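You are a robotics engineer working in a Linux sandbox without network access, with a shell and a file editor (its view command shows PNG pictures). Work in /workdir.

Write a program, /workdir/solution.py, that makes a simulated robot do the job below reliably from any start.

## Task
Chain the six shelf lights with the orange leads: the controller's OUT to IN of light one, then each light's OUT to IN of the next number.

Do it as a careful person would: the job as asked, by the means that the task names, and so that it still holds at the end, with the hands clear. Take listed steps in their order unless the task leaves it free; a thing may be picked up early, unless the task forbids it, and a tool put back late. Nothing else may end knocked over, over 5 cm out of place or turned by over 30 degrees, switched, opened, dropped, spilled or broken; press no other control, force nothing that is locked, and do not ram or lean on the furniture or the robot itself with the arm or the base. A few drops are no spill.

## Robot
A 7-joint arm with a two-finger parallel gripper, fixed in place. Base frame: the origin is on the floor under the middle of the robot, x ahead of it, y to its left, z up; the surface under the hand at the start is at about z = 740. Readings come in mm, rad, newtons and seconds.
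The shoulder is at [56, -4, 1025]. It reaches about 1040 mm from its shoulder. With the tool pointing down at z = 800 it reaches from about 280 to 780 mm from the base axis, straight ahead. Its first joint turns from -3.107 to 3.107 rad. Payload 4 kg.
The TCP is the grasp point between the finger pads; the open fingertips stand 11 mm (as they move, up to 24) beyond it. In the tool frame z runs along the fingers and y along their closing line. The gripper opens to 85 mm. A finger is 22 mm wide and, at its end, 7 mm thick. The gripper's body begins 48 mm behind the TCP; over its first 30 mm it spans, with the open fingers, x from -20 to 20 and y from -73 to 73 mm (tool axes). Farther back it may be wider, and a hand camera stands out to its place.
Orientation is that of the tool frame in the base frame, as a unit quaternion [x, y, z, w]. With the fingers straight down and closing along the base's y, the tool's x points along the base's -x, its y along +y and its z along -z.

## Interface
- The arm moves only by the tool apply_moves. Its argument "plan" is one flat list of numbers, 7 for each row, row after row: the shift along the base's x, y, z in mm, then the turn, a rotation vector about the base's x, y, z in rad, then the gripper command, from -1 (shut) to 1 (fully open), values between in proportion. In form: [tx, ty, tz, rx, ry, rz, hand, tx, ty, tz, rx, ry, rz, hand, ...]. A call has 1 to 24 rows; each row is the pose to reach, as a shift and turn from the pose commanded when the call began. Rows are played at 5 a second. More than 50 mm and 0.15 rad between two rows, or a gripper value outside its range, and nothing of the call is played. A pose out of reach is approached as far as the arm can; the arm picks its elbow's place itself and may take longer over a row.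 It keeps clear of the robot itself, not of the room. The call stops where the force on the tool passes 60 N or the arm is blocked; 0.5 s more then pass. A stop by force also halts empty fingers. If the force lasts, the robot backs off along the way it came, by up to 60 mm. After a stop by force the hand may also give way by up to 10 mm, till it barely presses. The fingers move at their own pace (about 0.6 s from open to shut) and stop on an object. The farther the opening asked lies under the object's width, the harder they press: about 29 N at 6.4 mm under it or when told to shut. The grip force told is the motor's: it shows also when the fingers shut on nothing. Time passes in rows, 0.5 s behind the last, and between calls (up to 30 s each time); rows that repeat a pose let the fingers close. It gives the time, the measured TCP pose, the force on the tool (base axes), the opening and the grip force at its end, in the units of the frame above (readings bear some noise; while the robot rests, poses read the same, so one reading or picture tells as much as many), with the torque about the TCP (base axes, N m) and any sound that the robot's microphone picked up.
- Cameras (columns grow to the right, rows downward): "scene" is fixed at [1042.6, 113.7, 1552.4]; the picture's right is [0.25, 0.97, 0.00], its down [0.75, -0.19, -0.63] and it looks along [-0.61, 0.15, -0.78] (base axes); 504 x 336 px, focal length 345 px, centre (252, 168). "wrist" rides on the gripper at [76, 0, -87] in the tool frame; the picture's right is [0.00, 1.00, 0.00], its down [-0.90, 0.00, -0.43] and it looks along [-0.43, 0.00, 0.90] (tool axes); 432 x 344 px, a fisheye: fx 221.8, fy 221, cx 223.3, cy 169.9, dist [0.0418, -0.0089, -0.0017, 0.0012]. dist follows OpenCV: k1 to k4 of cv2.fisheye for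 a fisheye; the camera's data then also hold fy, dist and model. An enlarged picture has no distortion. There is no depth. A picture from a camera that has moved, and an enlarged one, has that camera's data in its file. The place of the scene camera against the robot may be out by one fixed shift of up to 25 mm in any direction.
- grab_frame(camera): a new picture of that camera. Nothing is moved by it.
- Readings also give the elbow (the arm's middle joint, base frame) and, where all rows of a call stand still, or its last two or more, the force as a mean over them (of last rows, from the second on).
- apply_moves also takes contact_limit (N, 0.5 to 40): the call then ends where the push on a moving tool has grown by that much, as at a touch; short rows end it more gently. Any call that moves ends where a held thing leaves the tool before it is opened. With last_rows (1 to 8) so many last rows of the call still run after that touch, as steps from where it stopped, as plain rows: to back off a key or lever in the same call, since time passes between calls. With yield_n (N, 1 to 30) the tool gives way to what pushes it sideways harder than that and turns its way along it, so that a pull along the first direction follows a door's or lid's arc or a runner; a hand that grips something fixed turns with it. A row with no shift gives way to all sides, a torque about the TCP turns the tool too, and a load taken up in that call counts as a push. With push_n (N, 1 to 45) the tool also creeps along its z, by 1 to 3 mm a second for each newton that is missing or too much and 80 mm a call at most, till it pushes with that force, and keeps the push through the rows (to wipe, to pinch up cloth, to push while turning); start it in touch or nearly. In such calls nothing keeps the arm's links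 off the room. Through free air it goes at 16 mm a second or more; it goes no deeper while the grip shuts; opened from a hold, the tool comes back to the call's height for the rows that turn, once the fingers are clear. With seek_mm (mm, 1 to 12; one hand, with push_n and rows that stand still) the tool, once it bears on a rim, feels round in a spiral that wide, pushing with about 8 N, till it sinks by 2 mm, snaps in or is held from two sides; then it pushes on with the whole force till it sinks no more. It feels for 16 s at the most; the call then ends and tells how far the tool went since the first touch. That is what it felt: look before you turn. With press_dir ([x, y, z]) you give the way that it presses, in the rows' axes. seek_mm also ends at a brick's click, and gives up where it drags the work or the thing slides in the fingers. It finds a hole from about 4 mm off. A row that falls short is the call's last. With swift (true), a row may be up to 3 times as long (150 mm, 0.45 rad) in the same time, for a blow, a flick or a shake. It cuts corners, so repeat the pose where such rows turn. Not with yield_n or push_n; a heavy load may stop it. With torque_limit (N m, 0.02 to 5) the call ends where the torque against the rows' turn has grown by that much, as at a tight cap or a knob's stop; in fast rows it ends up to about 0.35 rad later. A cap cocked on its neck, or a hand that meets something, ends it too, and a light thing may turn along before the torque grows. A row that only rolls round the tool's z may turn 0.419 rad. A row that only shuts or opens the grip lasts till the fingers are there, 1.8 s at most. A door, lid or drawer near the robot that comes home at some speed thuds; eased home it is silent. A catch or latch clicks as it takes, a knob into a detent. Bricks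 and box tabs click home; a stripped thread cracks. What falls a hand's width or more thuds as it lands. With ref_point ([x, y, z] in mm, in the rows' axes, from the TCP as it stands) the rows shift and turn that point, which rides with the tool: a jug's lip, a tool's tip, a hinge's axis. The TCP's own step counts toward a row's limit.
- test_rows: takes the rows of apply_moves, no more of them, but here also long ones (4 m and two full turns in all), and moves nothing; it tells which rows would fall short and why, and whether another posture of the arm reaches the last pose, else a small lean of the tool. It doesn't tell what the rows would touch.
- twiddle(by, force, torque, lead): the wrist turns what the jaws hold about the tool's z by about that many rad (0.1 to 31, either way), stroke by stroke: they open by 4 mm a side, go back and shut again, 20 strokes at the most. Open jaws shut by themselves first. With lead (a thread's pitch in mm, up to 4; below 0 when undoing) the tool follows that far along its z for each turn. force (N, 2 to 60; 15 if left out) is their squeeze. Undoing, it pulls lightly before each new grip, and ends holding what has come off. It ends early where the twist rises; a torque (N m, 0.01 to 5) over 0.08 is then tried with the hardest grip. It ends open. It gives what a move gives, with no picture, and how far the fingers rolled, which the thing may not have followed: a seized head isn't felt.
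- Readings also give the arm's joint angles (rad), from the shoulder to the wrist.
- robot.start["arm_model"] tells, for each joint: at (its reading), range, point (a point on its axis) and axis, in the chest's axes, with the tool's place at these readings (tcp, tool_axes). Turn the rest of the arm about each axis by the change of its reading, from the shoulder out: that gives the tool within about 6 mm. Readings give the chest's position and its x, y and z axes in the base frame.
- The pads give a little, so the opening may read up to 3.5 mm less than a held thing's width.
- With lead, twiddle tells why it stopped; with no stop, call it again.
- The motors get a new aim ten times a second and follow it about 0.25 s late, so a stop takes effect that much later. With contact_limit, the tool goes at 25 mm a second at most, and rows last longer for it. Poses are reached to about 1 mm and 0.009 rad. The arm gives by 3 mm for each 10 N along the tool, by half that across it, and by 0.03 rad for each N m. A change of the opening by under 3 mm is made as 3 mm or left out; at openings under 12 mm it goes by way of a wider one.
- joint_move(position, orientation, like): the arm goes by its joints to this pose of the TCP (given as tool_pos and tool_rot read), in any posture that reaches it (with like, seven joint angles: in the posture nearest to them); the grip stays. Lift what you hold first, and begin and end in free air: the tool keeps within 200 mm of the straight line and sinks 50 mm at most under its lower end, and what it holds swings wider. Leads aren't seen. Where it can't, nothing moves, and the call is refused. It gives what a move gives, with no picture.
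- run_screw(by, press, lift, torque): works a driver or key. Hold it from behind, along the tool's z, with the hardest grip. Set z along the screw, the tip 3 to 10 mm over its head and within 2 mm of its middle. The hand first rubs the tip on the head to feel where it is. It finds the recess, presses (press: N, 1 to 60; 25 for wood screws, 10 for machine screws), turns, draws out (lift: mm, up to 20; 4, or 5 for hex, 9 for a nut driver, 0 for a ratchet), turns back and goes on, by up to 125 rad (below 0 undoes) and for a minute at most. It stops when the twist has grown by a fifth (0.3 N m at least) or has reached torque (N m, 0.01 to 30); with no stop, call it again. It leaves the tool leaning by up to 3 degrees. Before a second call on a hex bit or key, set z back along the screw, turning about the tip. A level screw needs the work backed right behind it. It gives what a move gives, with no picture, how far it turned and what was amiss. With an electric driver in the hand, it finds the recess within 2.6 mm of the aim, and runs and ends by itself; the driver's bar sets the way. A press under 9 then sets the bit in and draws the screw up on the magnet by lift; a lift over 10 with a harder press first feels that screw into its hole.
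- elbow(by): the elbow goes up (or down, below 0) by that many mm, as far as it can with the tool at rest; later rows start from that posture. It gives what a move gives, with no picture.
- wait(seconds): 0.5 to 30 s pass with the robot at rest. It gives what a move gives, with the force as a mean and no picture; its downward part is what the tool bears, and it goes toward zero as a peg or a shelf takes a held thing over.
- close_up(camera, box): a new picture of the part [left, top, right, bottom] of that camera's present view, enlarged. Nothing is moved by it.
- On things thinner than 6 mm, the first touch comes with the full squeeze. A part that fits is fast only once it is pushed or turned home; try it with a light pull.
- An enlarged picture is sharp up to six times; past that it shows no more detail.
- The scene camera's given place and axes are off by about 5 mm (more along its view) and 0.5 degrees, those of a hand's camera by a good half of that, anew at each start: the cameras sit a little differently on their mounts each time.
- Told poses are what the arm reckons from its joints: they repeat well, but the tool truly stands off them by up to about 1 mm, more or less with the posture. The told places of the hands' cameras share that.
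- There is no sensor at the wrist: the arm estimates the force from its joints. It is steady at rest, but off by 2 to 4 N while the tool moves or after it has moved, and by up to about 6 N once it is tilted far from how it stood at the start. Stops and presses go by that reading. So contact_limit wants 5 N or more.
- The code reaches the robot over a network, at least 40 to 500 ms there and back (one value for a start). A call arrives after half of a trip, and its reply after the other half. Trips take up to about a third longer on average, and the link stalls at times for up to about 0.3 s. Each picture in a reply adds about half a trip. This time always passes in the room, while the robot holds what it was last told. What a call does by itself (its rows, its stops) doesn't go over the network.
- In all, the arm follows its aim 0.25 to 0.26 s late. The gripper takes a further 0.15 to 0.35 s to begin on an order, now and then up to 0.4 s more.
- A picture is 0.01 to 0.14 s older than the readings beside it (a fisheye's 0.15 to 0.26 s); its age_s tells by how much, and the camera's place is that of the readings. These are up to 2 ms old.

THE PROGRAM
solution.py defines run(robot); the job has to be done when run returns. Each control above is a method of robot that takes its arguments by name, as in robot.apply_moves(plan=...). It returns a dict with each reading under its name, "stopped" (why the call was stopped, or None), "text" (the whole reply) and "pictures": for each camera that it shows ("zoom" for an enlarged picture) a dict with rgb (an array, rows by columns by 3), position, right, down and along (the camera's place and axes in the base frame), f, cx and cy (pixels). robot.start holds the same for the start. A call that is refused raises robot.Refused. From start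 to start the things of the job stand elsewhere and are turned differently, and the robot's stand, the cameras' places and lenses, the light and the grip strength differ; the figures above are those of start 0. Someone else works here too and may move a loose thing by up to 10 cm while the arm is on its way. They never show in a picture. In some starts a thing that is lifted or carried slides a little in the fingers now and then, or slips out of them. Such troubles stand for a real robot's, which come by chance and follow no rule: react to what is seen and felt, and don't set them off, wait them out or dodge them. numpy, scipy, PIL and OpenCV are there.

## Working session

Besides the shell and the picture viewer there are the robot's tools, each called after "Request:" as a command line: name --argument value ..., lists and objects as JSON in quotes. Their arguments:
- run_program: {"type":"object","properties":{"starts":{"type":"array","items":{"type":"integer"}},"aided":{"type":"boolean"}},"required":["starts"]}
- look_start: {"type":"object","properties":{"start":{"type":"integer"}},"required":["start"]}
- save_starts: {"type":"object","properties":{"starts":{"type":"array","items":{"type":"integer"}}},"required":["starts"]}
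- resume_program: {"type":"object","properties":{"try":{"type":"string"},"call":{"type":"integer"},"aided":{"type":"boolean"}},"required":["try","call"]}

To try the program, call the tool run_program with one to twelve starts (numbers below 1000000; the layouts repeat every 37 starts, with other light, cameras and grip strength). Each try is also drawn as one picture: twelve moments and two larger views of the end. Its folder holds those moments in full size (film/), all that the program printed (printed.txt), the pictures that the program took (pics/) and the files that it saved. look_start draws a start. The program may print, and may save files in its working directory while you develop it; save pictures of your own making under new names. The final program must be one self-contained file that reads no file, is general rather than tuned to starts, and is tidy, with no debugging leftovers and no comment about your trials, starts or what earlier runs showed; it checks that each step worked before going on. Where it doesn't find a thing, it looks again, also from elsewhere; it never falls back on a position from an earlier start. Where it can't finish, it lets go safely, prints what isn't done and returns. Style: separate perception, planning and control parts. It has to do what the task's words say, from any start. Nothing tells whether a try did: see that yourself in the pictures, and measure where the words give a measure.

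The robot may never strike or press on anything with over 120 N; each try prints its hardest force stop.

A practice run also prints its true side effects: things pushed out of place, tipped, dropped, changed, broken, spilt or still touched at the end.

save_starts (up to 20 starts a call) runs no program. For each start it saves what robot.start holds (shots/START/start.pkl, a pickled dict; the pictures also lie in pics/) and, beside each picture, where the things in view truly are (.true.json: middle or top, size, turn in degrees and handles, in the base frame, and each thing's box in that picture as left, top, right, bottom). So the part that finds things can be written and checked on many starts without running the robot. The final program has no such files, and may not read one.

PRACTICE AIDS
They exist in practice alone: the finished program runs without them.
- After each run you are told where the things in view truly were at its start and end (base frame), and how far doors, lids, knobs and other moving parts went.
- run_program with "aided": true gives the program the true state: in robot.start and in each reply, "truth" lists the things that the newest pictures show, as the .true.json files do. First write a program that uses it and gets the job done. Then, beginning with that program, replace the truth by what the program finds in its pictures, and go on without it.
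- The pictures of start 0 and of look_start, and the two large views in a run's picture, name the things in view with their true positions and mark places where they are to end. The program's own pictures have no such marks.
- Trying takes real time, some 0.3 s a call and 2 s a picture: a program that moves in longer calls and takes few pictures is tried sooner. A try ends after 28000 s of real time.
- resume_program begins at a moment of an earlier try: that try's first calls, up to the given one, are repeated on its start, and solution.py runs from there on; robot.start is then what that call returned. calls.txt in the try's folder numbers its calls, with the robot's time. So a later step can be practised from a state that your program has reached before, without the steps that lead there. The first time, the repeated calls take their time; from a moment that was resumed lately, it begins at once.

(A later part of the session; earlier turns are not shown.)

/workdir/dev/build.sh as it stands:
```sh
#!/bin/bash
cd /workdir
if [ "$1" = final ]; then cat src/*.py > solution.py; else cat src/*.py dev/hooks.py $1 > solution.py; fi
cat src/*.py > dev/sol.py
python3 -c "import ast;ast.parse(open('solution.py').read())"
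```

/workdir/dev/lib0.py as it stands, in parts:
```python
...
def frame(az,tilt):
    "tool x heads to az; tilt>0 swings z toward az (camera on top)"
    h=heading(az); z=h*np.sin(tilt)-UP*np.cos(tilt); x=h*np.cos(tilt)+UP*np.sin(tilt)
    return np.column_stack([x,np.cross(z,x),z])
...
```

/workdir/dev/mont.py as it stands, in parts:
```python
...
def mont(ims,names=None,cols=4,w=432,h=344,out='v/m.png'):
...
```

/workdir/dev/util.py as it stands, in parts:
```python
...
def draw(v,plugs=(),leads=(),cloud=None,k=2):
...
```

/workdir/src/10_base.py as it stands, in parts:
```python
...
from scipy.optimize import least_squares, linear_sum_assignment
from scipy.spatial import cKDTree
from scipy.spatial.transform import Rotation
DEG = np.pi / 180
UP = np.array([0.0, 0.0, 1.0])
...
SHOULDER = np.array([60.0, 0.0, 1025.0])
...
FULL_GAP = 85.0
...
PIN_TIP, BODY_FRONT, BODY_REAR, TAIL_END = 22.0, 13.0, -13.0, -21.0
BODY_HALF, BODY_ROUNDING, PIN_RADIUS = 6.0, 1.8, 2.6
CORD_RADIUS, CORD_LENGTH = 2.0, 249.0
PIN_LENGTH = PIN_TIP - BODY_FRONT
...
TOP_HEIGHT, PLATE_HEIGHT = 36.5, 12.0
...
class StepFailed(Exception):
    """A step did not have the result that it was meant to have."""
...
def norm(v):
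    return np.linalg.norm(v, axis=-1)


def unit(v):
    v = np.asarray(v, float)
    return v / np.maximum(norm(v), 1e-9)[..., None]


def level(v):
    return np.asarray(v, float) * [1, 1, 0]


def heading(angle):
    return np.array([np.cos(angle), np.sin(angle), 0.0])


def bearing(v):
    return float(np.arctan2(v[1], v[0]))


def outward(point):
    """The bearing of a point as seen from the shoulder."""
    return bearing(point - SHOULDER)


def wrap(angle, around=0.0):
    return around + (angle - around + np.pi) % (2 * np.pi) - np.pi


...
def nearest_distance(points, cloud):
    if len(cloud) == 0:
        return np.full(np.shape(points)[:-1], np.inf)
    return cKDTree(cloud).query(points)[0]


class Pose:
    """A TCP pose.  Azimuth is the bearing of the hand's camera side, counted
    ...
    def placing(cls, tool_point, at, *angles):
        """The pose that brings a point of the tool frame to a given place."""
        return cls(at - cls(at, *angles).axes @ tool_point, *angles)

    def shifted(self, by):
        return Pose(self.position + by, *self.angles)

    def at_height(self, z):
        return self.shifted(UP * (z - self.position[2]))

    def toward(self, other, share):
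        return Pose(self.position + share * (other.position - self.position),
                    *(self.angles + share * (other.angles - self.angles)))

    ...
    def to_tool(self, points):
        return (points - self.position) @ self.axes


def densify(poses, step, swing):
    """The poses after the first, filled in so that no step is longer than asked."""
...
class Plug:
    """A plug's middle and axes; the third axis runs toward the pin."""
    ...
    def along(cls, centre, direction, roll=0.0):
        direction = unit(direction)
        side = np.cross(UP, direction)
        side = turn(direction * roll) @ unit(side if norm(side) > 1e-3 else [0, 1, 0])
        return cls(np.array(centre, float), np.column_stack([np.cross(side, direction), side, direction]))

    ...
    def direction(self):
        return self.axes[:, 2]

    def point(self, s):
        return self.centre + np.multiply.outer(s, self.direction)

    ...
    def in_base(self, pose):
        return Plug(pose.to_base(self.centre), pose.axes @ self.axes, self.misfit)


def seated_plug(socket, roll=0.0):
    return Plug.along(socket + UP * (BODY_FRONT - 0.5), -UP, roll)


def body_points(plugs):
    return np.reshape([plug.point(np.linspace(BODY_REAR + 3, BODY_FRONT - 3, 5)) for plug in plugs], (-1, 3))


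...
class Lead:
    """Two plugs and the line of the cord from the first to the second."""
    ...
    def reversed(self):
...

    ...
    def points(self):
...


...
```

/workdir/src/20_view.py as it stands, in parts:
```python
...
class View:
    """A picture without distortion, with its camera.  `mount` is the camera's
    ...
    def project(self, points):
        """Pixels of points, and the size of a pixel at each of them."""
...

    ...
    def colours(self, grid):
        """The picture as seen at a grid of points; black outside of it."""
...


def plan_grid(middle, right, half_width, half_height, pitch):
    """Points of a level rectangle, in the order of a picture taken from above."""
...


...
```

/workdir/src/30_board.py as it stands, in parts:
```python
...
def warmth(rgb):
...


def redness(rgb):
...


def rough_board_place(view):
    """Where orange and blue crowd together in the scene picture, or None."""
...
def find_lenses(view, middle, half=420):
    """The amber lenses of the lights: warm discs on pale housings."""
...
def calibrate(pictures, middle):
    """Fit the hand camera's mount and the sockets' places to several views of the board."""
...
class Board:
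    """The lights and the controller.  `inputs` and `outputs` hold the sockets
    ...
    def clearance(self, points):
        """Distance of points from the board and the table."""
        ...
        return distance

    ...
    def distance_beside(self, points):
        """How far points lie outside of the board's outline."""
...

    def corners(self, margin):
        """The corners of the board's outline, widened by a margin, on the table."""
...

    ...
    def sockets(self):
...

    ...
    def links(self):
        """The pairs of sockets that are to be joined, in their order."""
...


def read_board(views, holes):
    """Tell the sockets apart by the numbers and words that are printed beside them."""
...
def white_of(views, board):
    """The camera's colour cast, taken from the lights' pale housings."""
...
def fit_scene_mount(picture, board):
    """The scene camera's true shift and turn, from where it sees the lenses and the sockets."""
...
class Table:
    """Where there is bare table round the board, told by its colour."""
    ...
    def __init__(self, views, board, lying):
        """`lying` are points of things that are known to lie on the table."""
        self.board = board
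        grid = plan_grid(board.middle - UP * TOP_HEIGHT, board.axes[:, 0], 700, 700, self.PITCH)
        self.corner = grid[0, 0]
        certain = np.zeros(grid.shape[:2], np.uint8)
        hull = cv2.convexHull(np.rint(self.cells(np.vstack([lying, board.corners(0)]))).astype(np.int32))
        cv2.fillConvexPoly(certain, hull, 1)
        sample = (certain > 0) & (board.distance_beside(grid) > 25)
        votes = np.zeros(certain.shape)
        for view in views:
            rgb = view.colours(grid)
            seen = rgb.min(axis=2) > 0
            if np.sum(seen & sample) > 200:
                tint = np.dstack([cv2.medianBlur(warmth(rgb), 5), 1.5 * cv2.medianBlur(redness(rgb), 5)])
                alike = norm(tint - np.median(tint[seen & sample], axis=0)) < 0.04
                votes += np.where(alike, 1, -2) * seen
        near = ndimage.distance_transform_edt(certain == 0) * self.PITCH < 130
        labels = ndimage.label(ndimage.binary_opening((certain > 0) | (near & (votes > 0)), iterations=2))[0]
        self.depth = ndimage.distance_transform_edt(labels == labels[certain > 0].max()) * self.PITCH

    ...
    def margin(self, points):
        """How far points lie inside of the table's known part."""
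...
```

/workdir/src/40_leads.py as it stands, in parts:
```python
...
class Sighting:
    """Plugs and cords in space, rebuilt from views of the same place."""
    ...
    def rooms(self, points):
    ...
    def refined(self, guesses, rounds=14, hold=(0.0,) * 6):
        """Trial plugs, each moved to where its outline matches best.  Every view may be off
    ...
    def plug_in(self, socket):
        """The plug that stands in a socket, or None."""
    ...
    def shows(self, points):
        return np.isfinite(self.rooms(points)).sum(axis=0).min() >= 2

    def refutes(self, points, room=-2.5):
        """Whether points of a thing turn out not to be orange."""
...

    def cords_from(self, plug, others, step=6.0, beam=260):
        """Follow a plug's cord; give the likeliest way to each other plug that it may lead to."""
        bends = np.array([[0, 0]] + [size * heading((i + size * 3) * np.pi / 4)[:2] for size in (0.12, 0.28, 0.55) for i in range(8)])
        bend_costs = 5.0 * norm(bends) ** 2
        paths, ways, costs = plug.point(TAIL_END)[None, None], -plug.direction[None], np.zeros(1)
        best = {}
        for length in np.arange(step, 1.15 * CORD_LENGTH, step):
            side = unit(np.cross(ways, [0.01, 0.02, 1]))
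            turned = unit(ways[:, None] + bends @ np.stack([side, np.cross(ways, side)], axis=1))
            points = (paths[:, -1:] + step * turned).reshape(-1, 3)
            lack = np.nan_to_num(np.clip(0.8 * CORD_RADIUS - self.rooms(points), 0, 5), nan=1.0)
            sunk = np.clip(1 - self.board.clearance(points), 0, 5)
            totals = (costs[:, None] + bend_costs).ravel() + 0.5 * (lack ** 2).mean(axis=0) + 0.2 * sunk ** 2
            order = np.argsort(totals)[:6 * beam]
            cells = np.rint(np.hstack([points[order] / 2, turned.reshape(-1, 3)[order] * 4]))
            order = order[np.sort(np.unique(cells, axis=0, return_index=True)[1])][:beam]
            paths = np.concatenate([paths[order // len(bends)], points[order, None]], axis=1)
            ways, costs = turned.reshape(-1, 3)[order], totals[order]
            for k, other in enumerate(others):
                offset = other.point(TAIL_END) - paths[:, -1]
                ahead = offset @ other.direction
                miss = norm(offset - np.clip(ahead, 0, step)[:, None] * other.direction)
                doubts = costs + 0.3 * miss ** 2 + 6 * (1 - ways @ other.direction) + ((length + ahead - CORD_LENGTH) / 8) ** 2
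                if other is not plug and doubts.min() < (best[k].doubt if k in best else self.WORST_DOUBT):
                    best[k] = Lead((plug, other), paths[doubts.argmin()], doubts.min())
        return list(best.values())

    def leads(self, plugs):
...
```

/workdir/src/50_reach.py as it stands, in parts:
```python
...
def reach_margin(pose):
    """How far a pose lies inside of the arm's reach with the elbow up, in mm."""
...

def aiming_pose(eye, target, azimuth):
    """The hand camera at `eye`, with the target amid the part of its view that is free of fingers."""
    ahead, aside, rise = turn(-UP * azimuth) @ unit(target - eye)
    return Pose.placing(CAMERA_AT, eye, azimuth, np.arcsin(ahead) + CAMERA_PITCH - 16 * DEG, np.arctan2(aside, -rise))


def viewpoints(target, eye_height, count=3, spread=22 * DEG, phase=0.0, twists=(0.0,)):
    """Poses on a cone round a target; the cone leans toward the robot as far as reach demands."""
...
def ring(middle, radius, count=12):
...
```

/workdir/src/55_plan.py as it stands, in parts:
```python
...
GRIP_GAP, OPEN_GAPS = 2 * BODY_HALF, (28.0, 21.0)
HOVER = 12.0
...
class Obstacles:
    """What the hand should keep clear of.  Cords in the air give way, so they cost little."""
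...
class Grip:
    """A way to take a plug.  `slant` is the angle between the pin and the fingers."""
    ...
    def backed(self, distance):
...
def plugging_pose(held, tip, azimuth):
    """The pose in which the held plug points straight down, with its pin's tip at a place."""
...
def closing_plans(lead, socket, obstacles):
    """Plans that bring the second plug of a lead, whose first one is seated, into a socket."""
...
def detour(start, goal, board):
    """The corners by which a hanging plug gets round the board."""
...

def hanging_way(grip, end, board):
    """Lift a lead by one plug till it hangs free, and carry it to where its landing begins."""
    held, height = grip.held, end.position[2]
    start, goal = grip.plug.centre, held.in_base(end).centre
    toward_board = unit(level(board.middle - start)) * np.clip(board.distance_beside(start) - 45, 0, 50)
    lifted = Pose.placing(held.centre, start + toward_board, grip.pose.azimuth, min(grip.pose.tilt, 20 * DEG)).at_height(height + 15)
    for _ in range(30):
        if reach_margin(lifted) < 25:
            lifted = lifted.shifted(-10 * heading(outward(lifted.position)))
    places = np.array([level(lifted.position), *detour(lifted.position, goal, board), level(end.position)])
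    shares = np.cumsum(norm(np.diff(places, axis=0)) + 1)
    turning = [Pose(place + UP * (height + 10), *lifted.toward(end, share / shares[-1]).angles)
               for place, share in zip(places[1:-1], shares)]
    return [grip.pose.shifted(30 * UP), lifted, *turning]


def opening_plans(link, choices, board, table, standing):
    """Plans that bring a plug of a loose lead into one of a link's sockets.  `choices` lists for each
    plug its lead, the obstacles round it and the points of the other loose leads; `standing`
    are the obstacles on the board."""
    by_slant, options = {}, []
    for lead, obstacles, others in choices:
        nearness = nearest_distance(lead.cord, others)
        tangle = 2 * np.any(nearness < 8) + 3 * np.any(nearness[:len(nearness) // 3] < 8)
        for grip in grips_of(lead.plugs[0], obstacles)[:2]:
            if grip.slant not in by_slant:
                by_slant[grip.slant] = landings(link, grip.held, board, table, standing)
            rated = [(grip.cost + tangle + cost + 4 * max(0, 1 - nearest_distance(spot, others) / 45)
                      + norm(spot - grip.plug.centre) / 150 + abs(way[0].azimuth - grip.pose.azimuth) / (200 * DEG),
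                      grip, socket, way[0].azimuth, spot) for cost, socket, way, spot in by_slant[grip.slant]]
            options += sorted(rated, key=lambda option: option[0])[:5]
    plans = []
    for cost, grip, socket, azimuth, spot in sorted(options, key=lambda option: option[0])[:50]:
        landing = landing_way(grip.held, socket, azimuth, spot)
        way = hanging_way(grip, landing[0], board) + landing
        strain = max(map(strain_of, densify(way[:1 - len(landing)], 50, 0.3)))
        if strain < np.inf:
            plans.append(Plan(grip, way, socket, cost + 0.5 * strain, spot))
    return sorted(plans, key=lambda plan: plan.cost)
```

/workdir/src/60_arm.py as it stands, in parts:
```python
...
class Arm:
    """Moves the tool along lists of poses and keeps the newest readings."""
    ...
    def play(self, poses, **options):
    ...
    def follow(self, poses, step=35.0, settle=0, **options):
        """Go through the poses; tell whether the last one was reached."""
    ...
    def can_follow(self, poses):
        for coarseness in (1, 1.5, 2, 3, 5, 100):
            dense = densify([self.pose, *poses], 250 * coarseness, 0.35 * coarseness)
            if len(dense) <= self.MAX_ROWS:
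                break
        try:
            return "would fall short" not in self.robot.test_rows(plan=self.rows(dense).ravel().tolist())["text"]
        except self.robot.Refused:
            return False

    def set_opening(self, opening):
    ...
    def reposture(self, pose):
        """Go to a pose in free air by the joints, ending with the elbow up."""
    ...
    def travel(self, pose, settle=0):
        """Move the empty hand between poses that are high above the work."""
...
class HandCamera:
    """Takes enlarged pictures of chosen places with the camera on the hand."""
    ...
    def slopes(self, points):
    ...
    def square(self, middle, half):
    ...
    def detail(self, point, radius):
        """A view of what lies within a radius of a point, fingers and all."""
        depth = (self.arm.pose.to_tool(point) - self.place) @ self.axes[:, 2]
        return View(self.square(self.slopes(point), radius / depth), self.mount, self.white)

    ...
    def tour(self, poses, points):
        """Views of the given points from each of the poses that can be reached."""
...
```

```bash
cd /workdir && cat >> src/40_leads.py <<'E'
def settled(plug, board):
    """A plug that seems to lie flat on the table, put exactly so."""
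    if abs(plug.centre[2] - board.table - BODY_HALF) > 2.8 or abs(plug.direction[2]) > 0.2:
        return plug
    flat = Plug.along(level(plug.centre) + UP * (board.table + BODY_HALF), level(plug.direction))
    return Plug(flat.centre, flat.axes, plug.misfit)


def orange_spots(view, board):
    """Places on the table round the board where a view shows orange."""
    grid = plan_grid(level(board.middle) + UP * (board.table + BODY_HALF), heading(0), 750, 750, 1.5)
    rgb = view.colours(grid)
    orange = ndimage.binary_opening((redness(rgb) > 0.2) & (warmth(rgb) > 0.38) & (rgb[..., 1] > 1.2 * rgb[..., 2]))
    spots = grid[orange]
    return spots[(board.distance_beside(spots) > 0) & (board.distance_beside(spots) < 400)]


class Bench:
    """What is known of the leads: the plugs that stand in the sockets, in the order of the board's
    sockets, the leads that have been traced, and the loose plugs of the last look that have not."""

    def __init__(self, board):
        self.board = board
        self.standing = [None] * len(board.sockets)
        self.leads, self.strays = [], []

    def socket_of(self, plug):
        """The number of the socket that a plug stands in, or None."""
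        near = [i for i, other in enumerate(self.standing) if other and norm(other.centre - plug.centre) < 10]
        return near[0] if near else None

    def lead_from(self, socket):
        """The lead that begins in the socket with that number, or None."""
        both_ways = (way for lead in self.leads for way in (lead, lead.reversed()))
        return next((lead for lead in both_ways if self.socket_of(lead.plugs[0]) == socket), None)

    def is_joined(self, link):
        lead = self.lead_from(2 * link)
        return lead is not None and self.socket_of(lead.plugs[1]) == 2 * link + 1

    @property
    def loose(self):
        return [lead for lead in self.leads if all(self.socket_of(plug) is None for plug in lead.plugs)]

    def update(self, sighting):
        joined = {link: self.lead_from(2 * link) for link in range(len(self.board.links)) if self.is_joined(link)}
        for i, socket in enumerate(self.board.sockets):
            if sighting.shows(body_points([seated_plug(socket)])).all():
                self.standing[i] = sighting.plug_in(socket)
        joined = {link: lead for link, lead in joined.items() if all(self.standing[2 * link:2 * link + 2])}
        anchors = [plug for i, plug in enumerate(self.standing) if plug and i // 2 not in joined]
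        free = [settled(plug, self.board) for plug in sighting.plugs([plug for plug in self.standing if plug])]
        leads = sighting.leads(anchors + free)
        for link, lead in joined.items():
            leads += sighting.cords_from(self.standing[2 * link], [self.standing[2 * link + 1]]) or [lead]
        for lead in self.leads:
            renewed = nearest_distance(body_points(lead.plugs), body_points([p for new in leads for p in new.plugs])).min() < 6
            if not renewed and not sighting.refutes(lead.points):
                leads.append(lead)
        self.leads = leads
        traced = body_points([plug for lead in leads for plug in lead.plugs])
        self.strays = [plug for plug in free if nearest_distance(plug.centre, traced) > 8 and plug.misfit < Sighting.FAIR_FIT]

    def obstacles(self, taken=None, leads=None):
        """Everything but the plug that is to be taken and the part of its cord that moves with it."""
        leads = self.leads if leads is None else leads
        plugs = [p for lead in leads for p in lead.plugs if self.socket_of(p) is None] + self.strays + [p for p in self.standing if p]
        if taken:
            plugs = [plug for plug in plugs if norm(plug.centre - taken.centre) > 8]
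        return Obstacles(self.board, plugs, [lead.cord for lead in leads if taken not in lead.plugs])


E
python3 - <<'E'
s=open('/workdir/src/40_leads.py').read()
s=s.replace("return np.isfinite(self.rooms(points)).sum(axis=0).min() >= 2","return np.isfinite(self.rooms(points)).sum(axis=0) >= 2")
s=s.replace("        return list(best.values())\n","            if costs.min() > self.WORST_DOUBT:\n                break\n        return [lead for lead in best.values() if self.shows(lead.cord).mean() > 0.75]\n")
s=s.replace("            for k, other in enumerate(others):\n","            for k, other in enumerate(others if length > 0.8 * CORD_LENGTH else []):\n")
s=s.replace('''            cells = np.rint(np.hstack([points[order] / 2, turned.reshape(-1, 3)[order] * 4]))
            order = order[np.sort(np.unique(cells, axis=0, return_index=True)[1])][:beam]
''','''            cells = np.rint(points[order] / 2) @ [1e3, 1e6, 1e9] + np.rint(turned.reshape(-1, 3)[order] * 4) @ [1, 10, 100]
            order = order[np.sort(np.unique(cells, return_index=True)[1])][:beam]
            totals[order] += 0.2 * np.clip(1 - self.board.clearance(points[order]), 0, 5) ** 2
''').replace('''            sunk = np.clip(1 - self.board.clearance(points), 0, 5)
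''','').replace(" + 0.2 * sunk ** 2","").replace("beam=260","beam=200")
open('/workdir/src/40_leads.py','w').write(s)

s=open('/workdir/src/60_arm.py').read()
s=s.replace('''        return View(self.square(self.slopes(point), radius / depth), self.mount, self.white)''','''        return View(self.square(self.slopes(point), radius / depth), self.mount, self.white, (self.arm.pose, self.arm.gap))''')
s=s.rstrip('\n')+'''


class SceneCamera:
    """Takes enlarged pictures of chosen places with the fixed camera."""

    def __init__(self, arm):
        self.arm = arm
        self.mount, self.white = np.zeros(6), np.ones(3)
        self.whole = self.overview()

    def overview(self):
        return View(self.arm.robot.grab_frame(camera="scene")["pictures"]["scene"], self.mount, self.white)

    def cover(self, points):
        pixels = View(self.whole.picture, self.mount).project(points)[0]
        size = np.array(self.whole.rgb.shape[1::-1])
        low = np.clip(np.floor(pixels.min(axis=0)), 0, size - 24)
        high = np.clip(np.ceil(pixels.max(axis=0)), low + 24, size)
        picture = self.arm.robot.close_up(camera="scene", box=[int(v) for v in (*low, *high)])["pictures"]["zoom"]
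        return View(picture, self.mount, self.white, (self.arm.pose, self.arm.gap))


'''
open('/workdir/src/60_arm.py','w').write(s)
s=open('/workdir/src/50_reach.py').read()
s=s.replace('''def aiming_pose(''','''def drawn_in(pose, margin=15.0):
    """A pose, moved toward or away from the robot till it is within reach."""
    shifts = sorted(np.arange(-300, 101, 10), key=abs)
    poses = (pose.shifted(shift * heading(outward(pose.position))) for shift in shifts)
    return next((near for near in poses if reach_margin(near) > margin), pose)


def aiming_pose(''')
open('/workdir/src/50_reach.py','w').write(s)
s=open('/workdir/src/55_plan.py').read()
a=s.index("    lifted = Pose.placing("); b=s.index("    places = np.array([level(lifted")
s=s[:a]+'''    upright = Pose.placing(held.centre, start + toward_board, grip.pose.azimuth, min(grip.pose.tilt, 20 * DEG))
    lifted = drawn_in(upright.at_height(height + 15), 25)
'''+s[b:]
open('/workdir/src/55_plan.py','w').write(s)
E
cat > src/70_job.py <<'E'
# --------------------------------------------------------------------------
# Control: handling a plug
# --------------------------------------------------------------------------

class Hand:
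    """Takes plugs, carries them and pushes them home."""

    FREE_HEIGHT = 235.0

    def __init__(self, arm, camera, scene, board):
        self.arm, self.camera, self.scene, self.board = arm, camera, scene, board

    def above(self, pose):
        return drawn_in(pose.at_height(max(pose.position[2], self.board.table + self.FREE_HEIGHT)))

    @property
    def holds_plug(self):
        return self.arm.opening == 0 and abs(self.arm.gap - GRIP_GAP) < 2.5

    def get_ready(self, plan):
        """Go to above the plug, in a posture from which the whole plan can be followed."""
        arm, hover = self.arm, plan.grip.backed(60)
        course = [hover, plan.grip.pose, *plan.way, plan.way[-1].shifted(-UP * (HOVER + PIN_LENGTH + 8))]
        arm.opening = FULL_GAP / 2
        if arm.travel(self.above(hover)) and arm.can_follow(course):
            return True
        return arm.reposture(self.above(hover)) and arm.can_follow(course)

    def aimed(self, grip):
        """The grip, corrected by a look at the plug from close by."""
        sighting = Sighting([self.camera.detail(grip.plug.centre, 45)], self.board)
        seen = sighting.refined([grip.plug], hold=(0.1, 0.1, 10, 1000, 1000, 30))[0]
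        shift = seen.centre - grip.plug.centre
        if norm(shift) > 7 or seen.misfit > 1.2:
            raise StepFailed("the plug is not where it was seen")
        return Grip(Plug(seen.centre, grip.plug.axes), grip.pose.shifted(shift), grip.gap, grip.slant, grip.cost)

    def take(self, grip):
        """Close the fingers on a plug; give its place in the tool frame."""
        arm = self.arm
        if not arm.follow([grip.backed(60)], settle=3):
            raise StepFailed("the way to the plug is blocked")
        grip = self.aimed(grip)
        arm.set_opening(grip.gap)
        arm.follow([grip.backed(25)], step=15)
        arm.follow([grip.pose], step=5, settle=1, contact_limit=8)
        if norm(arm.pose.position - grip.pose.position) > 5:
            raise StepFailed("the fingers do not get round the plug")
        held = Grip(grip.plug, arm.pose, grip.gap, grip.slant, grip.cost).held
        arm.set_opening(0)
        if not self.holds_plug:
            raise StepFailed("the fingers did not close on the plug's body")
        return Plug(held.centre * [1, 0, 1], held.axes)

    def carry(self, way):
        if not self.arm.follow(way, step=14, settle=3) or not self.holds_plug:
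            raise StepFailed("the plug did not get to the socket")

    def measured(self, held):
        return held

    def push_home(self, held, socket):
        arm = self.arm
        held = self.measured(held)
        start = plugging_pose(held, socket + 2 * UP, arm.pose.azimuth)
        arm.follow([start], step=5, settle=1, contact_limit=8)
        reply = arm.play([arm.pose] * 3, push_n=18, seek_mm=8, press_dir=[0, 0, -1])
        for force in (28, 40):
            if "snap" not in reply["text"] and start.position[2] - arm.pose.position[2] > 4:
                reply = arm.play([arm.pose] * 6, push_n=force, press_dir=[0, 0, -1])
        if "snap" not in reply["text"]:
            raise StepFailed("the plug did not snap in")

    def let_go(self):
        """Open the fingers and draw them out from among the cords."""
        arm = self.arm
        if arm.opening < OPEN_GAPS[1]:
            arm.set_opening(OPEN_GAPS[1])
        if arm.pose.position[2] < self.board.table + self.FREE_HEIGHT - 10:
            back = drawn_in(arm.pose.shifted(45 * unit(UP - 3 * arm.pose.axes[:, 2])), 0)
            arm.follow([back], step=12)
            arm.follow([self.above(back.shifted(-50 * back.axes[:, 2]))], step=20)


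# --------------------------------------------------------------------------
# Control: the job
# --------------------------------------------------------------------------

class Job:
    """Joins the links of the chain one after the other, going by what the cameras show."""

    def __init__(self, robot):
        self.arm = Arm(robot)
        self.camera, self.scene = HandCamera(self.arm), SceneCamera(self.arm)
        self.board = self.bench = self.table = self.hand = None
        self.views = []

    def find_board(self, phase):
        middle = rough_board_place(self.scene.overview())
        if middle is None:
            raise StepFailed("the board is not in view")
        middle = np.mean(find_lenses(self.scene.cover(ring(middle, 380)), middle) or [middle], axis=0)
        poses = viewpoints(middle, middle[2] + 315, 6, 24 * DEG, phase, np.array([0, -100, -100, 0, 100, 100]) * DEG)
        pictures = [view.picture for view in self.camera.tour(poses, ring(middle, 215))]
        self.camera.mount, holes = calibrate(pictures, middle)
        views = [View(picture, self.camera.mount) for picture in pictures]
        self.board = read_board(views, holes)
        self.camera.white = white_of(views, self.board)
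        self.bench, self.hand = Bench(self.board), Hand(self.arm, self.camera, self.scene, self.board)

    def step_aside(self):
        """Take the arm out of the scene camera's view of the work."""
        side = outward(self.board.middle) + 35 * DEG * np.sign(wrap(outward(self.board.middle) - outward(self.scene.whole.position)))
        self.arm.travel(Pose(level(SHOULDER) + 340 * heading(side) + UP * (self.board.table + 330), side))

    def look(self, points, count=3, phase=0.0):
        """Look at some points from several sides, and learn what lies there."""
        middle = (points.min(axis=0) + points.max(axis=0)) / 2
        height = np.clip(self.board.table + 2.0 * norm(points - middle).max() + 60, self.board.table + 340, self.board.table + 440)
        around = (points[:, None] + ring(np.zeros(3), 45, 6)).reshape(-1, 3)
        views = self.camera.tour(viewpoints(middle, height, count, 22 * DEG, phase), around)
        if len(views) >= 2:
            self.bench.update(Sighting(views, self.board))
        return views

    def survey(self):
        """Look closely wherever the scene camera shows orange that is no part of a known lead."""
        board = self.board
        self.step_aside()
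        picture = self.scene.cover(board.corners(0) + UP * TOP_HEIGHT).picture
        self.scene.mount = fit_scene_mount(picture, board)
        self.scene.white = white_of([View(picture, self.scene.mount)], board)
        spots = np.concatenate([orange_spots(self.scene.cover(ring(corner, 260)), board) for corner in board.corners(10)])
        views, visits = [], np.zeros(len(spots))
        for _ in range(8):
            known = np.concatenate([np.zeros((0, 3)), *(lead.points for lead in self.bench.leads)])
            open_spots = (nearest_distance(spots, known) > 25) & (visits < 2)
            if len(self.bench.leads) >= len(board.links) or open_spots.sum() < 10:
                break
            patch = biggest_patch(spots[open_spots], board)
            near = nearest_distance(spots, patch) < 20
            views += self.look(patch, 3 + int(visits[near].min()), visits[near].min())
            visits += near
        return views

    def carry_out(self, plans):
        plan = next((plan for plan in plans[:6] if self.hand.get_ready(plan)), None)
        if plan is None:
            raise StepFailed("no plug can be reached")
        held = self.hand.take(plan.grip)
        self.hand.carry(plan.way)
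        self.hand.push_home(held, plan.socket)
        self.hand.let_go()
        return plan

    def begin_link(self, link):
        bench = self.bench
        choices = []
        for lead in bench.loose:
            others = np.concatenate([np.zeros((0, 3)), *(other.points for other in bench.loose if other is not lead)])
            choices += [(way, bench.obstacles(way.plugs[0]), others) for way in (lead, lead.reversed())]
        fixed = bench.obstacles(leads=[lead for lead in bench.leads if lead not in bench.loose])
        plan = self.carry_out(opening_plans(self.board.links[link], choices, self.board, self.table, fixed))
        self.look(np.array([plan.socket + 80 * UP, plan.socket, plan.trailing]), 4)

    def close_link(self, anchor):
        lead = self.bench.lead_from(anchor)
        if lead is None:
            raise StepFailed("the lead's other plug is not in view")
        self.carry_out(closing_plans(lead, self.board.sockets[anchor ^ 1], self.bench.obstacles(lead.plugs[1])))
        self.look_at_board()

    def look_at_board(self, phase=0.0):
        self.look(np.vstack([self.board.sockets, self.board.sockets + 120 * UP]), 4, phase)

    def join(self, link):
        for attempt in range(4):
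            if self.bench.is_joined(link):
                return
            filled = [i for i in (2 * link, 2 * link + 1) if self.bench.standing[i]]
            if filled:
                self.close_link(filled[0])
            else:
                self.begin_link(link)

    def work(self):
        self.find_board(0.0)
        views = self.survey()
        self.table = Table(views, self.board, np.concatenate([lead.points for lead in self.bench.leads]))
        for link in range(len(self.board.links)):
            self.join(link)


def run(robot):
    Job(robot).work()
E
python3 - <<'E'
s=open('/workdir/src/40_leads.py').read()
s=s.replace("orange = ndimage.binary_opening((redness(rgb) > 0.2) & (warmth(rgb) > 0.38) & (rgb[..., 1] > 1.2 * rgb[..., 2]))\n    spots = grid[orange]","spots = grid[(redness(rgb) > 0.16) & (warmth(rgb) > 0.33) & (rgb[..., 1] > 1.2 * rgb[..., 2])]")
s=s.replace('''class Bench:''','''def biggest_patch(spots, reach=210.0):
    """The biggest group of spots that hang together, as far as one look can take it in."""
    cells = np.unique(np.rint(spots / 10), axis=0) * 10
    labels = connected_components(norm(cells[:, None] - cells) < 45)[1]
    patch = cells[labels == np.bincount(labels).argmax()]
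    end = patch[norm(patch - patch.mean(axis=0)).argmax()]
    within = norm(patch[:, None] - patch) < reach
    return patch[within[np.argmax(within.sum(axis=1) * (norm(patch - end) < reach))]]


class Bench:''')
open('/workdir/src/40_leads.py','w').write(s)
s=open('/workdir/src/10_base.py').read()
s=s.replace("from scipy.spatial import","from scipy.sparse.csgraph import connected_components\nfrom scipy.spatial import",1)
open('/workdir/src/10_base.py','w').write(s)
s=open('/workdir/src/70_job.py').read()
s=s.replace("biggest_patch(spots[open_spots], board)","biggest_patch(spots[open_spots])")
open('/workdir/src/70_job.py','w').write(s)
E
cat > dev/hooks.py <<'E'


# ---------------- dev hooks ----------------
import pickle as _pk, time as _tm, traceback as _tb
np.set_printoptions(precision=1,suppress=True,linewidth=220)
_D={'n':0,'truth':[],'t':0,'log':[],'job':None,'sum':[]}
_STD=('time','tool_pos','tool_rot','ft_force','moment','finger_gap','finger_force','joint angles','elbow','chest position','chest axes',"joints allow a turn about the tool's z of")
def _log(*a):
    s=' '.join(str(round(float(x),2)) if isinstance(x,(float,np.floating)) else str(x) for x in a); _D['log'].append(f"[{_D['t']:.0f}] {s}")
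    open('log.txt','a').write(_D['log'][-1]+'\n')
class _Proxy:
    def __init__(s,r): s._r=r; s.start=r.start; s.Refused=r.Refused
    def __getattr__(s,name):
        f=getattr(s._r,name)
        def g(**k):
            try: r=f(**k)
            except s.Refused as e: _log('  refused',name,str(e)[:150]); raise
            _D['t']=r.get('time',_D['t']) or _D['t']
            for p in r.get('pictures',{}).values(): p['truth']=r.get('truth') or []; _D['truth']=p['truth']
            if name in('apply_moves','joint_move'):
                ex=[l for l in r['text'].split('\n') if l.split(':')[0] not in _STD and l]
                if ex or r['stopped'] or name=='joint_move' or 'push_n' in k: _log('  ',name,{a:b for a,b in k.items() if a in('push_n','seek_mm','contact_limit')},r['tool_pos'],'F',r['ft_force'],'gap',r['finger_gap'],str(ex or r['stopped'])[:230])
            if name=='test_rows' and 'would fall short' in r['text']: _log('   test:',r['text'][:200].replace('\n',' '))
            return r
        return g
def _pv(v): return dict(picture=v.picture,hand=v.hand and (v.hand[0].position,v.hand[0].angles,v.hand[1]))
def _pp(p): return p and (p.centre,p.axes,p.misfit)
def _bench(b): return dict(standing=[_pp(p) for p in b.standing],leads=[([_pp(p) for p in l.plugs],l.cord,l.doubt) for l in b.leads],strays=[_pp(p) for p in b.strays])
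def _save(kind,**k):
    j=_D['job']; b=j.board; _D['n']+=1
    _pk.dump(dict(k,board=(b.lenses,b.axes[:,0],b.inputs,b.outputs),cam=(j.camera.mount,j.camera.white),scn=(j.scene.mount,j.scene.white),table=j.table and (j.table.corner,j.table.depth.astype(np.float32))),open(f"{_D['n']:03d}_{kind}.pkl",'wb')); return _D['n']
def _uv(p): b=_D['job'].board; return np.rint((p-b.inputs[2])@b.axes+[0,0,TOP_HEIGHT]).astype(int)
def _ang(a): return round((a-bearing(_D['job'].board.axes[:,1]))/DEG)
def _tp(p,T):
    T=[t for t in T if t['name']=='orange plug']
    if not T: return None
    t=min(T,key=lambda t:norm(np.array(t['centre'])-p.centre))
    return t if norm(np.array(t['centre'])-p.centre)<20 else None
def _cmp(p,T):
    t=_tp(p,T)
    return f"err {p.centre-t['centre']} tilt {np.arccos(abs(p.direction[2]))/DEG:.0f}/{t.get('tilt')}" if t else '-'
def _wrap(cls,name,before=None,after=None):
    f=getattr(cls,name)
    def g(s,*a,**k):
        c=before(s,*a,**k) if before else None
        r=f(s,*a,**k)
        if after: after(s,r,c,*a,**k)
        return r
    setattr(cls,name,g)
def _upd(s,r,c,sg):
    n=_save('look',views=[_pv(v) for v in sg.views],before=c,after=_bench(s))
    nm=lambda p: s.socket_of(p) if s.socket_of(p) is not None else tuple(_uv(p.centre).tolist())
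    _log('look',n,len(sg.views),''.join('x' if p else '.' for p in s.standing),' '.join(f"{nm(l.plugs[0])}-{nm(l.plugs[1])}:{l.doubt:.0f}" for l in s.leads).replace(', ',','),'strays',[nm(p) for p in s.strays])
_wrap(Bench,'update',lambda s,sg:_bench(s),_upd)
def _rdy(s,plan):
    g=plan.grip; _log('plan cost',plan.cost,'grip',_uv(g.plug.centre),'pitch',round(-np.arcsin(g.plug.direction[2])/DEG),'c',g.cost,'slant',round(g.slant/DEG),'az',_ang(g.pose.azimuth),'roll',round(g.pose.roll/DEG),'held',g.held.centre,'->',_uv(plan.socket)[:2],'az',_ang(plan.way[-1].azimuth),'top',round(max(p.position[2] for p in plan.way)),'spot',None if plan.trailing is None else _uv(plan.trailing)[:2])
_wrap(Hand,'get_ready',_rdy)
_det=HandCamera.detail
def _detail(s,*a): v=_det(s,*a); _D['detail']=v; return v
HandCamera.detail=_detail
_aim=Hand.aimed
def _aimed(s,g):
    try: r=_aim(s,g)
    finally: n=_save('aim',view=_pv(_D['detail']),plug=_pp(g.plug))
    _log(' aim',n,r.plug.centre-g.plug.centre,_cmp(r.plug,_D['truth'])); return r
Hand.aimed=_aimed
def _meas(s,r,c,held):
    p=held.in_base(s.arm.pose); a=s.camera.detail(p.centre,36); b=s.scene.cover(p.centre+np.vstack([np.eye(3),-np.eye(3)])*55)
    n=_save('held',wrist=_pv(a),scene=_pv(b),held=_pp(held)); t=_tp(p,a.picture['truth']+b.picture['truth'])
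    _log(' held',n,held.centre,round(np.arcsin(held.direction[0])/DEG),'est',r.centre,round(np.arcsin(r.direction[0])/DEG),'true',t and (s.arm.pose.to_tool(np.array(t['centre'])),t.get('tilt')),'gap',s.arm.gap)
_wrap(Hand,'measured',None,_meas)
_init=Job.__init__
def _ji(s,r): _D['job']=s; _init(s,r)
Job.__init__=_ji
_sf=StepFailed.__init__
def _sfi(s,*a): _sf(s,*a); _log('FAIL',*a); _D['sum'].append(f"{_D['t']:.0f}:{a[0][:40]}")
StepFailed.__init__=_sfi
_run=run
def run(robot):
    t0=_tm.time()
    try: _run(_Proxy(robot))
    except Exception: _log(_tb.format_exc()[-900:]); print(_tb.format_exc()[-300:])
    j=_D['job']
    print('real',round(_tm.time()-t0),'sim',_D['t'],j.bench and [int(j.bench.is_joined(k)) for k in range(6)],_D['sum'][:8])
    if j.board: cv2.imwrite('end.png',j.scene.cover(ring(j.board.middle,300)).picture['rgb'][...,::-1])
E
cat >> dev/util.py <<'E'
def uview(d,cam):
    h=d['hand']; return View(d['picture'],*cam,h and (Pose(h[0],*h[1]),h[2]))
def ubench(d,board):
    b=Bench(board); P=lambda p:p and Plug(*p)
    b.standing=[P(p) for p in d['standing']]; b.strays=[P(p) for p in d['strays']]; b.leads=[Lead(tuple(map(P,ps)),c,x) for ps,c,x in d['leads']]; return b
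def load(run,start,n):
    d=pickle.load(open(glob.glob(f'/workdir/runs/{run:03d}_start{start}/{n:03d}_*.pkl')[0],'rb')); d['board']=Board(*d['board'])
    if d['table']: t=Table.__new__(Table); t.board=d['board']; t.corner,t.depth=d['table']; d['table']=t
    if 'views' in d: d['views']=[uview(v,d['cam']) for v in d['views']]; d['before']=ubench(d['before'],d['board']); d['after']=ubench(d['after'],d['board'])
    return d
E
cat > dev/t11.py <<'E'
from util import *
I=[]
for i in (0,3,7):
    o=pickle.load(open(f'runs/010_start{i}/out.pkl','rb')); m,w,b=pickle.load(open(f'runs/010_start{i}/board.pkl','rb')); b=Board(*b)
    sm=fit_scene_mount(o['scene'],b); sv=View(o['scene'],sm); sv=View(o['scene'],sm,white_of([sv],b)); sp=orange_spots(sv,b); print(sm[:3],sm[3:]/DEG,len(sp),len(biggest_patch(sp)))
    I.append(draw(sv,cloud=sp))
    B=Bench(b); V=[]
    for k in (0,1):
        t0=time.time(); vs=[View(p,m,w) for p in o['sur'][k]]; V+=vs; B.update(Sighting(vs,b)); print(len(B.leads),time.time()-t0)
    T=Table(V,b,np.concatenate([l.points for l in B.leads])); I.append(np.dstack([np.clip(T.depth*3,0,255)]*3).astype(np.uint8))
    uv=lambda p:np.rint((p-b.inputs[2])@b.axes)[:2]; ang=lambda a:round((a-bearing(b.axes[:,1]))/DEG)
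    for link in range(6):
        t0=time.time(); ch=[]
        for lead in B.loose:
            oth=np.concatenate([np.zeros((0,3)),*(x.points for x in B.loose if x is not lead)]); ch+=[(x,B.obstacles(x.plugs[0]),oth) for x in (lead,lead.reversed())]
        P=opening_plans(b.links[link],ch,b,T,B.obstacles(leads=[l for l in B.leads if l not in B.loose]))
        if not P: print('none'); break
        p=P[0]; t1=time.time(); B.leads=[l for l in B.leads if p.grip.plug not in l.plugs]
        d=unit(level(p.trailing-p.socket)); A=seated_plug(p.socket); Bp=Plug.along(p.trailing-17*d+15*UP,d-.8*UP); ia=int(norm(b.sockets-p.socket).argmin()); B.standing[ia]=A
        q=closing_plans(Lead((A,Bp),None),b.sockets[ia^1],B.obstacles(Bp))
        print(link,round(p.cost,1),uv(p.grip.plug.centre),round(p.grip.slant/DEG),ang(p.grip.pose.azimuth),'->',uv(p.socket),ang(p.way[-1].azimuth),uv(p.trailing),'|',q and (round(q[0].cost,1),round(q[0].grip.slant/DEG),ang(q[0].grip.pose.azimuth),ang(q[0].way[-1].azimuth),round(q[0].way[-2].position[2])),round(t1-t0,1),round(time.time()-t1,1))
        C=seated_plug(b.sockets[ia^1]); B.standing[ia^1]=C; D=norm(C.centre-A.centre); t=np.linspace(0,np.pi,42)[:,None]
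        B.leads.append(Lead((A,C),A.point(TAIL_END)+(C.centre-A.centre)*(1-np.cos(t))/2+UP*np.sin(t)*(135-.37*D)))
mont(I,cols=4,w=450,h=400)
E
dev/build.sh; python3 dev/t11.py | sed 's/np.float64//g'
```

```text
[ 9.5  2.9 -5.3] [ 0.2 -0.3 -0.2] 3918 97
4 3.0911667346954346
5 1.4900994300842285
0 3.7 [ 18. -79.] 35 83 -> [  8. 170.] -101 [-124.   -4.] | ((1.2), 35, 143, 152, 837) 1.8 0.7
1 2.8 [   9. -115.] 35 84 -> [72. 90.] -82 [-120.  -15.] | ((0.6), 35, 119, 154, 837) 2.2 0.7
2 5.2 [425. 158.] 35 -7 -> [201.  90.] -94 [  94. -100.] | ((1.7), 42, 151, 146, 836) 2.1 0.5
3 9.3 [ -63. -137.] 42 183 -> [130.  -0.] -88 [-74. -77.] | ((5.7), 22, 111, -64, 870) 2.5 0.9
none
[-0.1  7.4 -6. ] [-0.1  0.2  0.3] 4557 164
3 3.6668620109558105
5 1.4163179397583008
0 4.7 [ 53. -86.] 42 89 -> [  8. 170.] -107 [-90. -24.] | ((1.0), 35, 153, 146, 839) 1.4 0.7
1 4.7 [  -0. -138.] 30 81 -> [72. 90.] -89 [-97. -48.] | ((0.4), 35, 129, 146, 839) 1.6 0.6
2 4.1 [  95. -111.] 35 66 -> [202.  90.] -112 [ 78. -89.] | ((2.1), 42, 145, 150, 838) 1.3 0.5
3 13.0 [493. 264.] 35 -14 -> [130.  -0.] -95 [-70. -86.] | ((7.5), 15, 113, -94, 872) 1.3 0.8
none
[-8.2 -3.5  9.9] [-0.1  0.  -0. ] 4651 118
4 2.8733649253845215
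4 1.2387382984161377
0 4.5 [  14. -104.] 35 92 -> [  8. 169.] -108 [-115.  -11.] | ((1.3), 35, 155, 158, 838) 1.6 0.5
1 2.3 [  15. -137.] 35 88 -> [72. 89.] -88 [   3. -118.] | ((0.6), 35, 162, 124, 838) 1.9 0.5
2 4.2 [-82. 117.] 42 7 -> [201.  89.] -99 [ 78. -91.] | ((1.0), 35, 146, 153, 838) 1.5 0.4
3 8.7 [350. 260.] 42 25 -> [129.  -0.] -92 [-70. -88.] | ((8.0), 15, 114, -93, 871) 1.2 0.7
none
```

View /workdir/v/m.png

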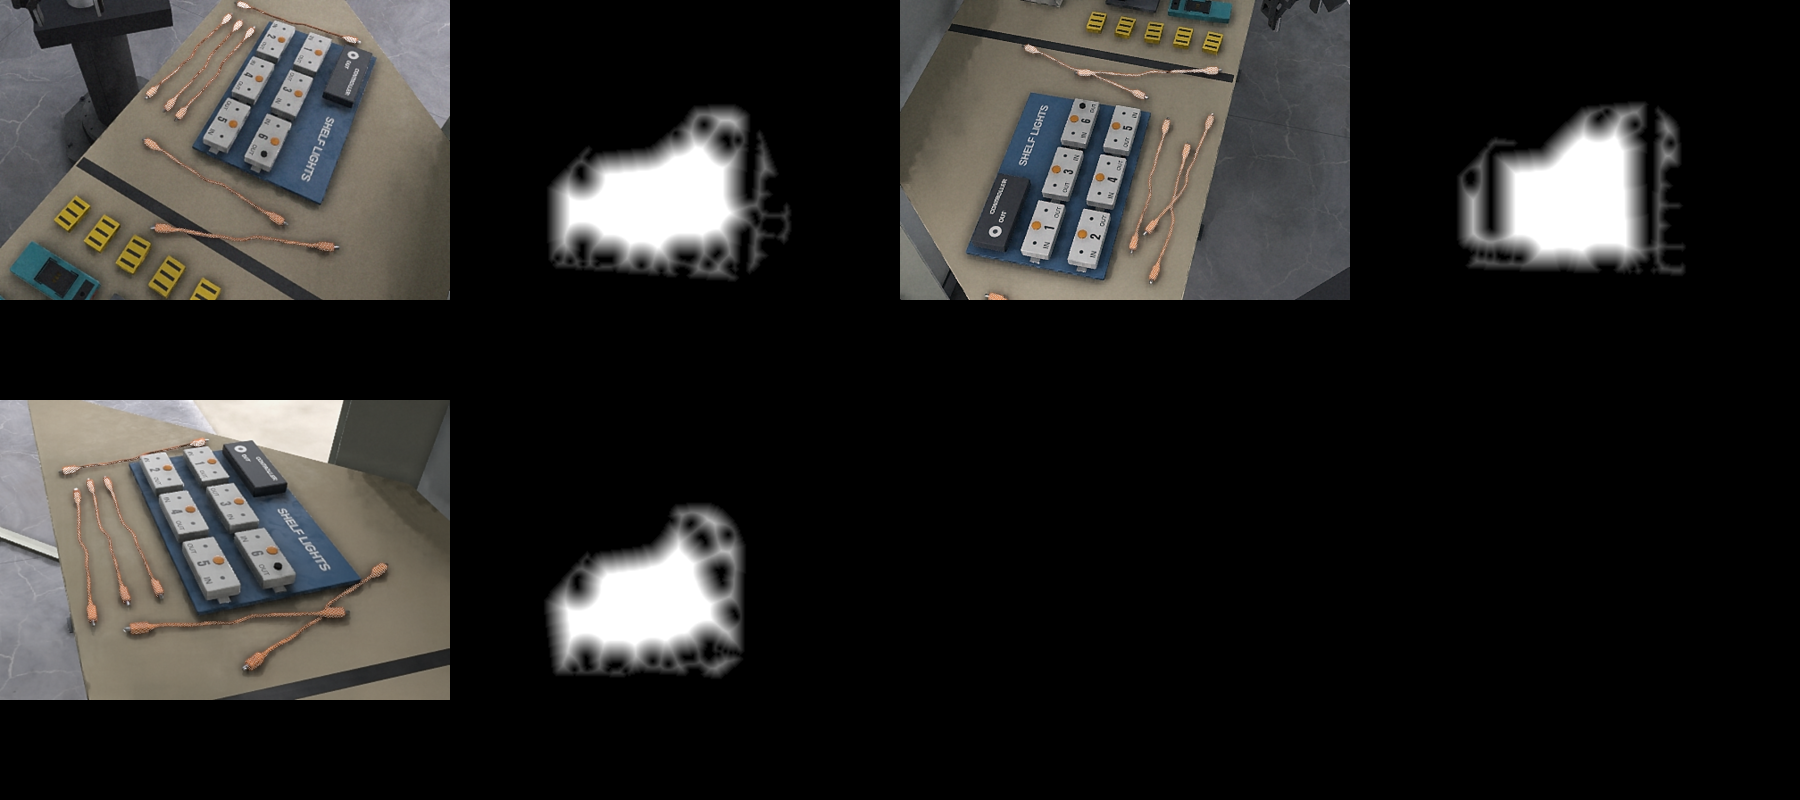

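```bash
cd /workdir && python3 - <<'E'
s=open('src/30_board.py').read()
s=s.replace('''                votes += np.where(alike, 1, -2) * seen
''','''                votes += np.where(alike | ndimage.binary_dilation(redness(rgb) > 0.1, iterations=2), 1, -1) * seen
''')
s=s.replace('''        labels = ndimage.label(ndimage.binary_opening((certain > 0) | (near & (votes > 0)), iterations=2))[0]
''','''        bare = ndimage.binary_fill_holes(ndimage.binary_dilation(certain, iterations=2) | (near & (votes > 0)))
        labels = ndimage.label(ndimage.binary_opening(bare, iterations=3))[0]
''')
open('src/30_board.py','w').write(s)
E
sed -i "s/if not P: print('none'); break/if not P: print('none',[(uv(c[0].plugs[0].centre),c[0].plugs[0].centre,c[0].plugs[0].direction,len(grips_of(c[0].plugs[0],c[1]))) for c in ch]); break/; s/I.append(draw(sv,cloud=sp))/pass/" dev/t11.py
dev/build.sh; python3 dev/t11.py | sed 's/np.float64//g' | grep -B1 none
```

```text
3 8.0 [ -63. -137.] 42 183 -> [130.  -0.] -88 [ -62. -104.] | ((5.9), 22, 119, -64, 870) 2.7 0.9
none [(array([433., 254.]), array([830. , 369.3, 745.6]), array([0.3, 1. , 0. ]), 4), (array([532., -16.]), array([730.1,  99.7, 745.6]), array([-0.4, -0.9, -0. ]), 0)]
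--
3 12.7 [493. 264.] 35 -14 -> [130.  -0.] -95 [-70. -86.] | ((7.5), 15, 113, -94, 872) 1.5 1.3
none [(array([ 515., -158.]), array([701.9, -44. , 746.7]), array([-0.5, -0.8,  0.2]), 0), (array([447., 122.]), array([844.1, 206.1, 751.3]), array([ 0.5,  0.9, -0.1]), 4)]
--
3 8.7 [350. 260.] 42 25 -> [129.  89.] -93 [  61. -118.] | ((1.5), 42, 162, 148, 837) 1.2 0.6
none []
```

View /workdir/v/m.png

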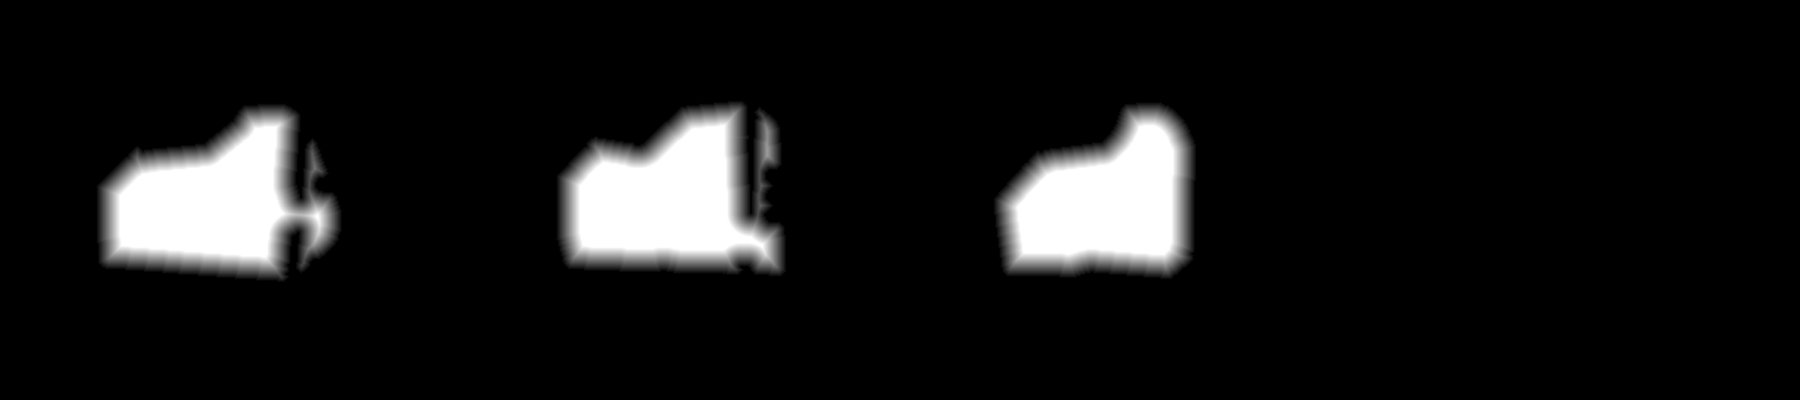

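```bash
cd /workdir && python3 - <<'E'
s=open('src/55_plan.py').read()
a=s.index("def hanging_way"); b=s.index("def opening_plans")
s=s[:a]+'''def hanging_way(grip, lead, end, board, table):
    """Lift a lead by one plug till it hangs free over the table, and carry it to where its landing begins."""
    height = end.position[2] + 12
    places = plan_grid(grip.plug.centre, heading(0), 300, 300, 20).reshape(-1, 3)
    costs = (norm(places - grip.plug.centre) + nearest_distance(level(places), level(lead.points))
             + 6 * np.maximum(45 - board.distance_beside(places), 0) + 4 * np.maximum(90 - table.margin(places), 0))
    poses = (Pose(level(place) + UP * height, grip.pose.azimuth, min(grip.pose.tilt, 25 * DEG)) for place in places[np.argsort(costs)])
    lifted = next((pose for pose in poses if reach_margin(pose) > 25), end)
    places = np.array([level(lifted.position), *detour(lifted.position, end.position, board), level(end.position)])
    shares = np.cumsum(norm(np.diff(places, axis=0)) + 1)
    turning = [Pose(place + UP * height, *lifted.toward(end, (share / shares[-1]) ** 2).angles)
               for place, share in zip(places[1:-1], shares)]
    raised = grip.pose.shifted(30 * UP)
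    return [raised] + [drawn_in(pose, 12) for pose in densify([raised, lifted, *turning, end], 130, 0.7)[:-1]]


'''+s[b:]
s=s.replace("grip, socket, way[0].azimuth, spot) for cost","grip, lead, socket, way[0].azimuth, spot) for cost").replace("for cost, grip, socket, azimuth, spot in sorted(options, key=lambda option: option[0])[:50]","for cost, grip, lead, socket, azimuth, spot in sorted(options, key=lambda option: option[0])[:40]").replace("hanging_way(grip, landing[0], board)","hanging_way(grip, lead, landing[0], board, table)")
open('src/55_plan.py','w').write(s)
s=open('src/60_arm.py').read()
s=s.replace('''        for coarseness in (1, 1.5, 2, 3, 5, 100):
            dense = densify([self.pose, *poses], 250 * coarseness, 0.35 * coarseness)
            if len(dense) <= self.MAX_ROWS:
                break
''','''        dense = densify([self.pose, *poses], 250, 0.4)
        while len(dense) > self.MAX_ROWS:
            states = np.array([np.r_[pose.position, 200 * pose.angles] for pose in [self.pose, *dense]])
            steps = norm(np.diff(states, axis=0))
            del dense[np.argmin(1.1 * (steps[1:] + steps[:-1]) - norm(states[2:] - states[:-2]))]
''')
open('src/60_arm.py','w').write(s)
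E
dev/build.sh; python3 dev/t11.py | sed 's/np.float64//g' | grep -E '^4 .*>|none'
```

```text
4 4.9 [433. 254.] 35 23 -> [331.   0.] 119 [424. 197.] | ((4.3), 15, -25, 120, 870) 1.4 1.0
none []
4 5.7 [447. 122.] 35 11 -> [202.  -0.] -174 [416.  43.] | ((0.5), 30, -79, -113, 839) 1.5 0.7
none []
none []
```

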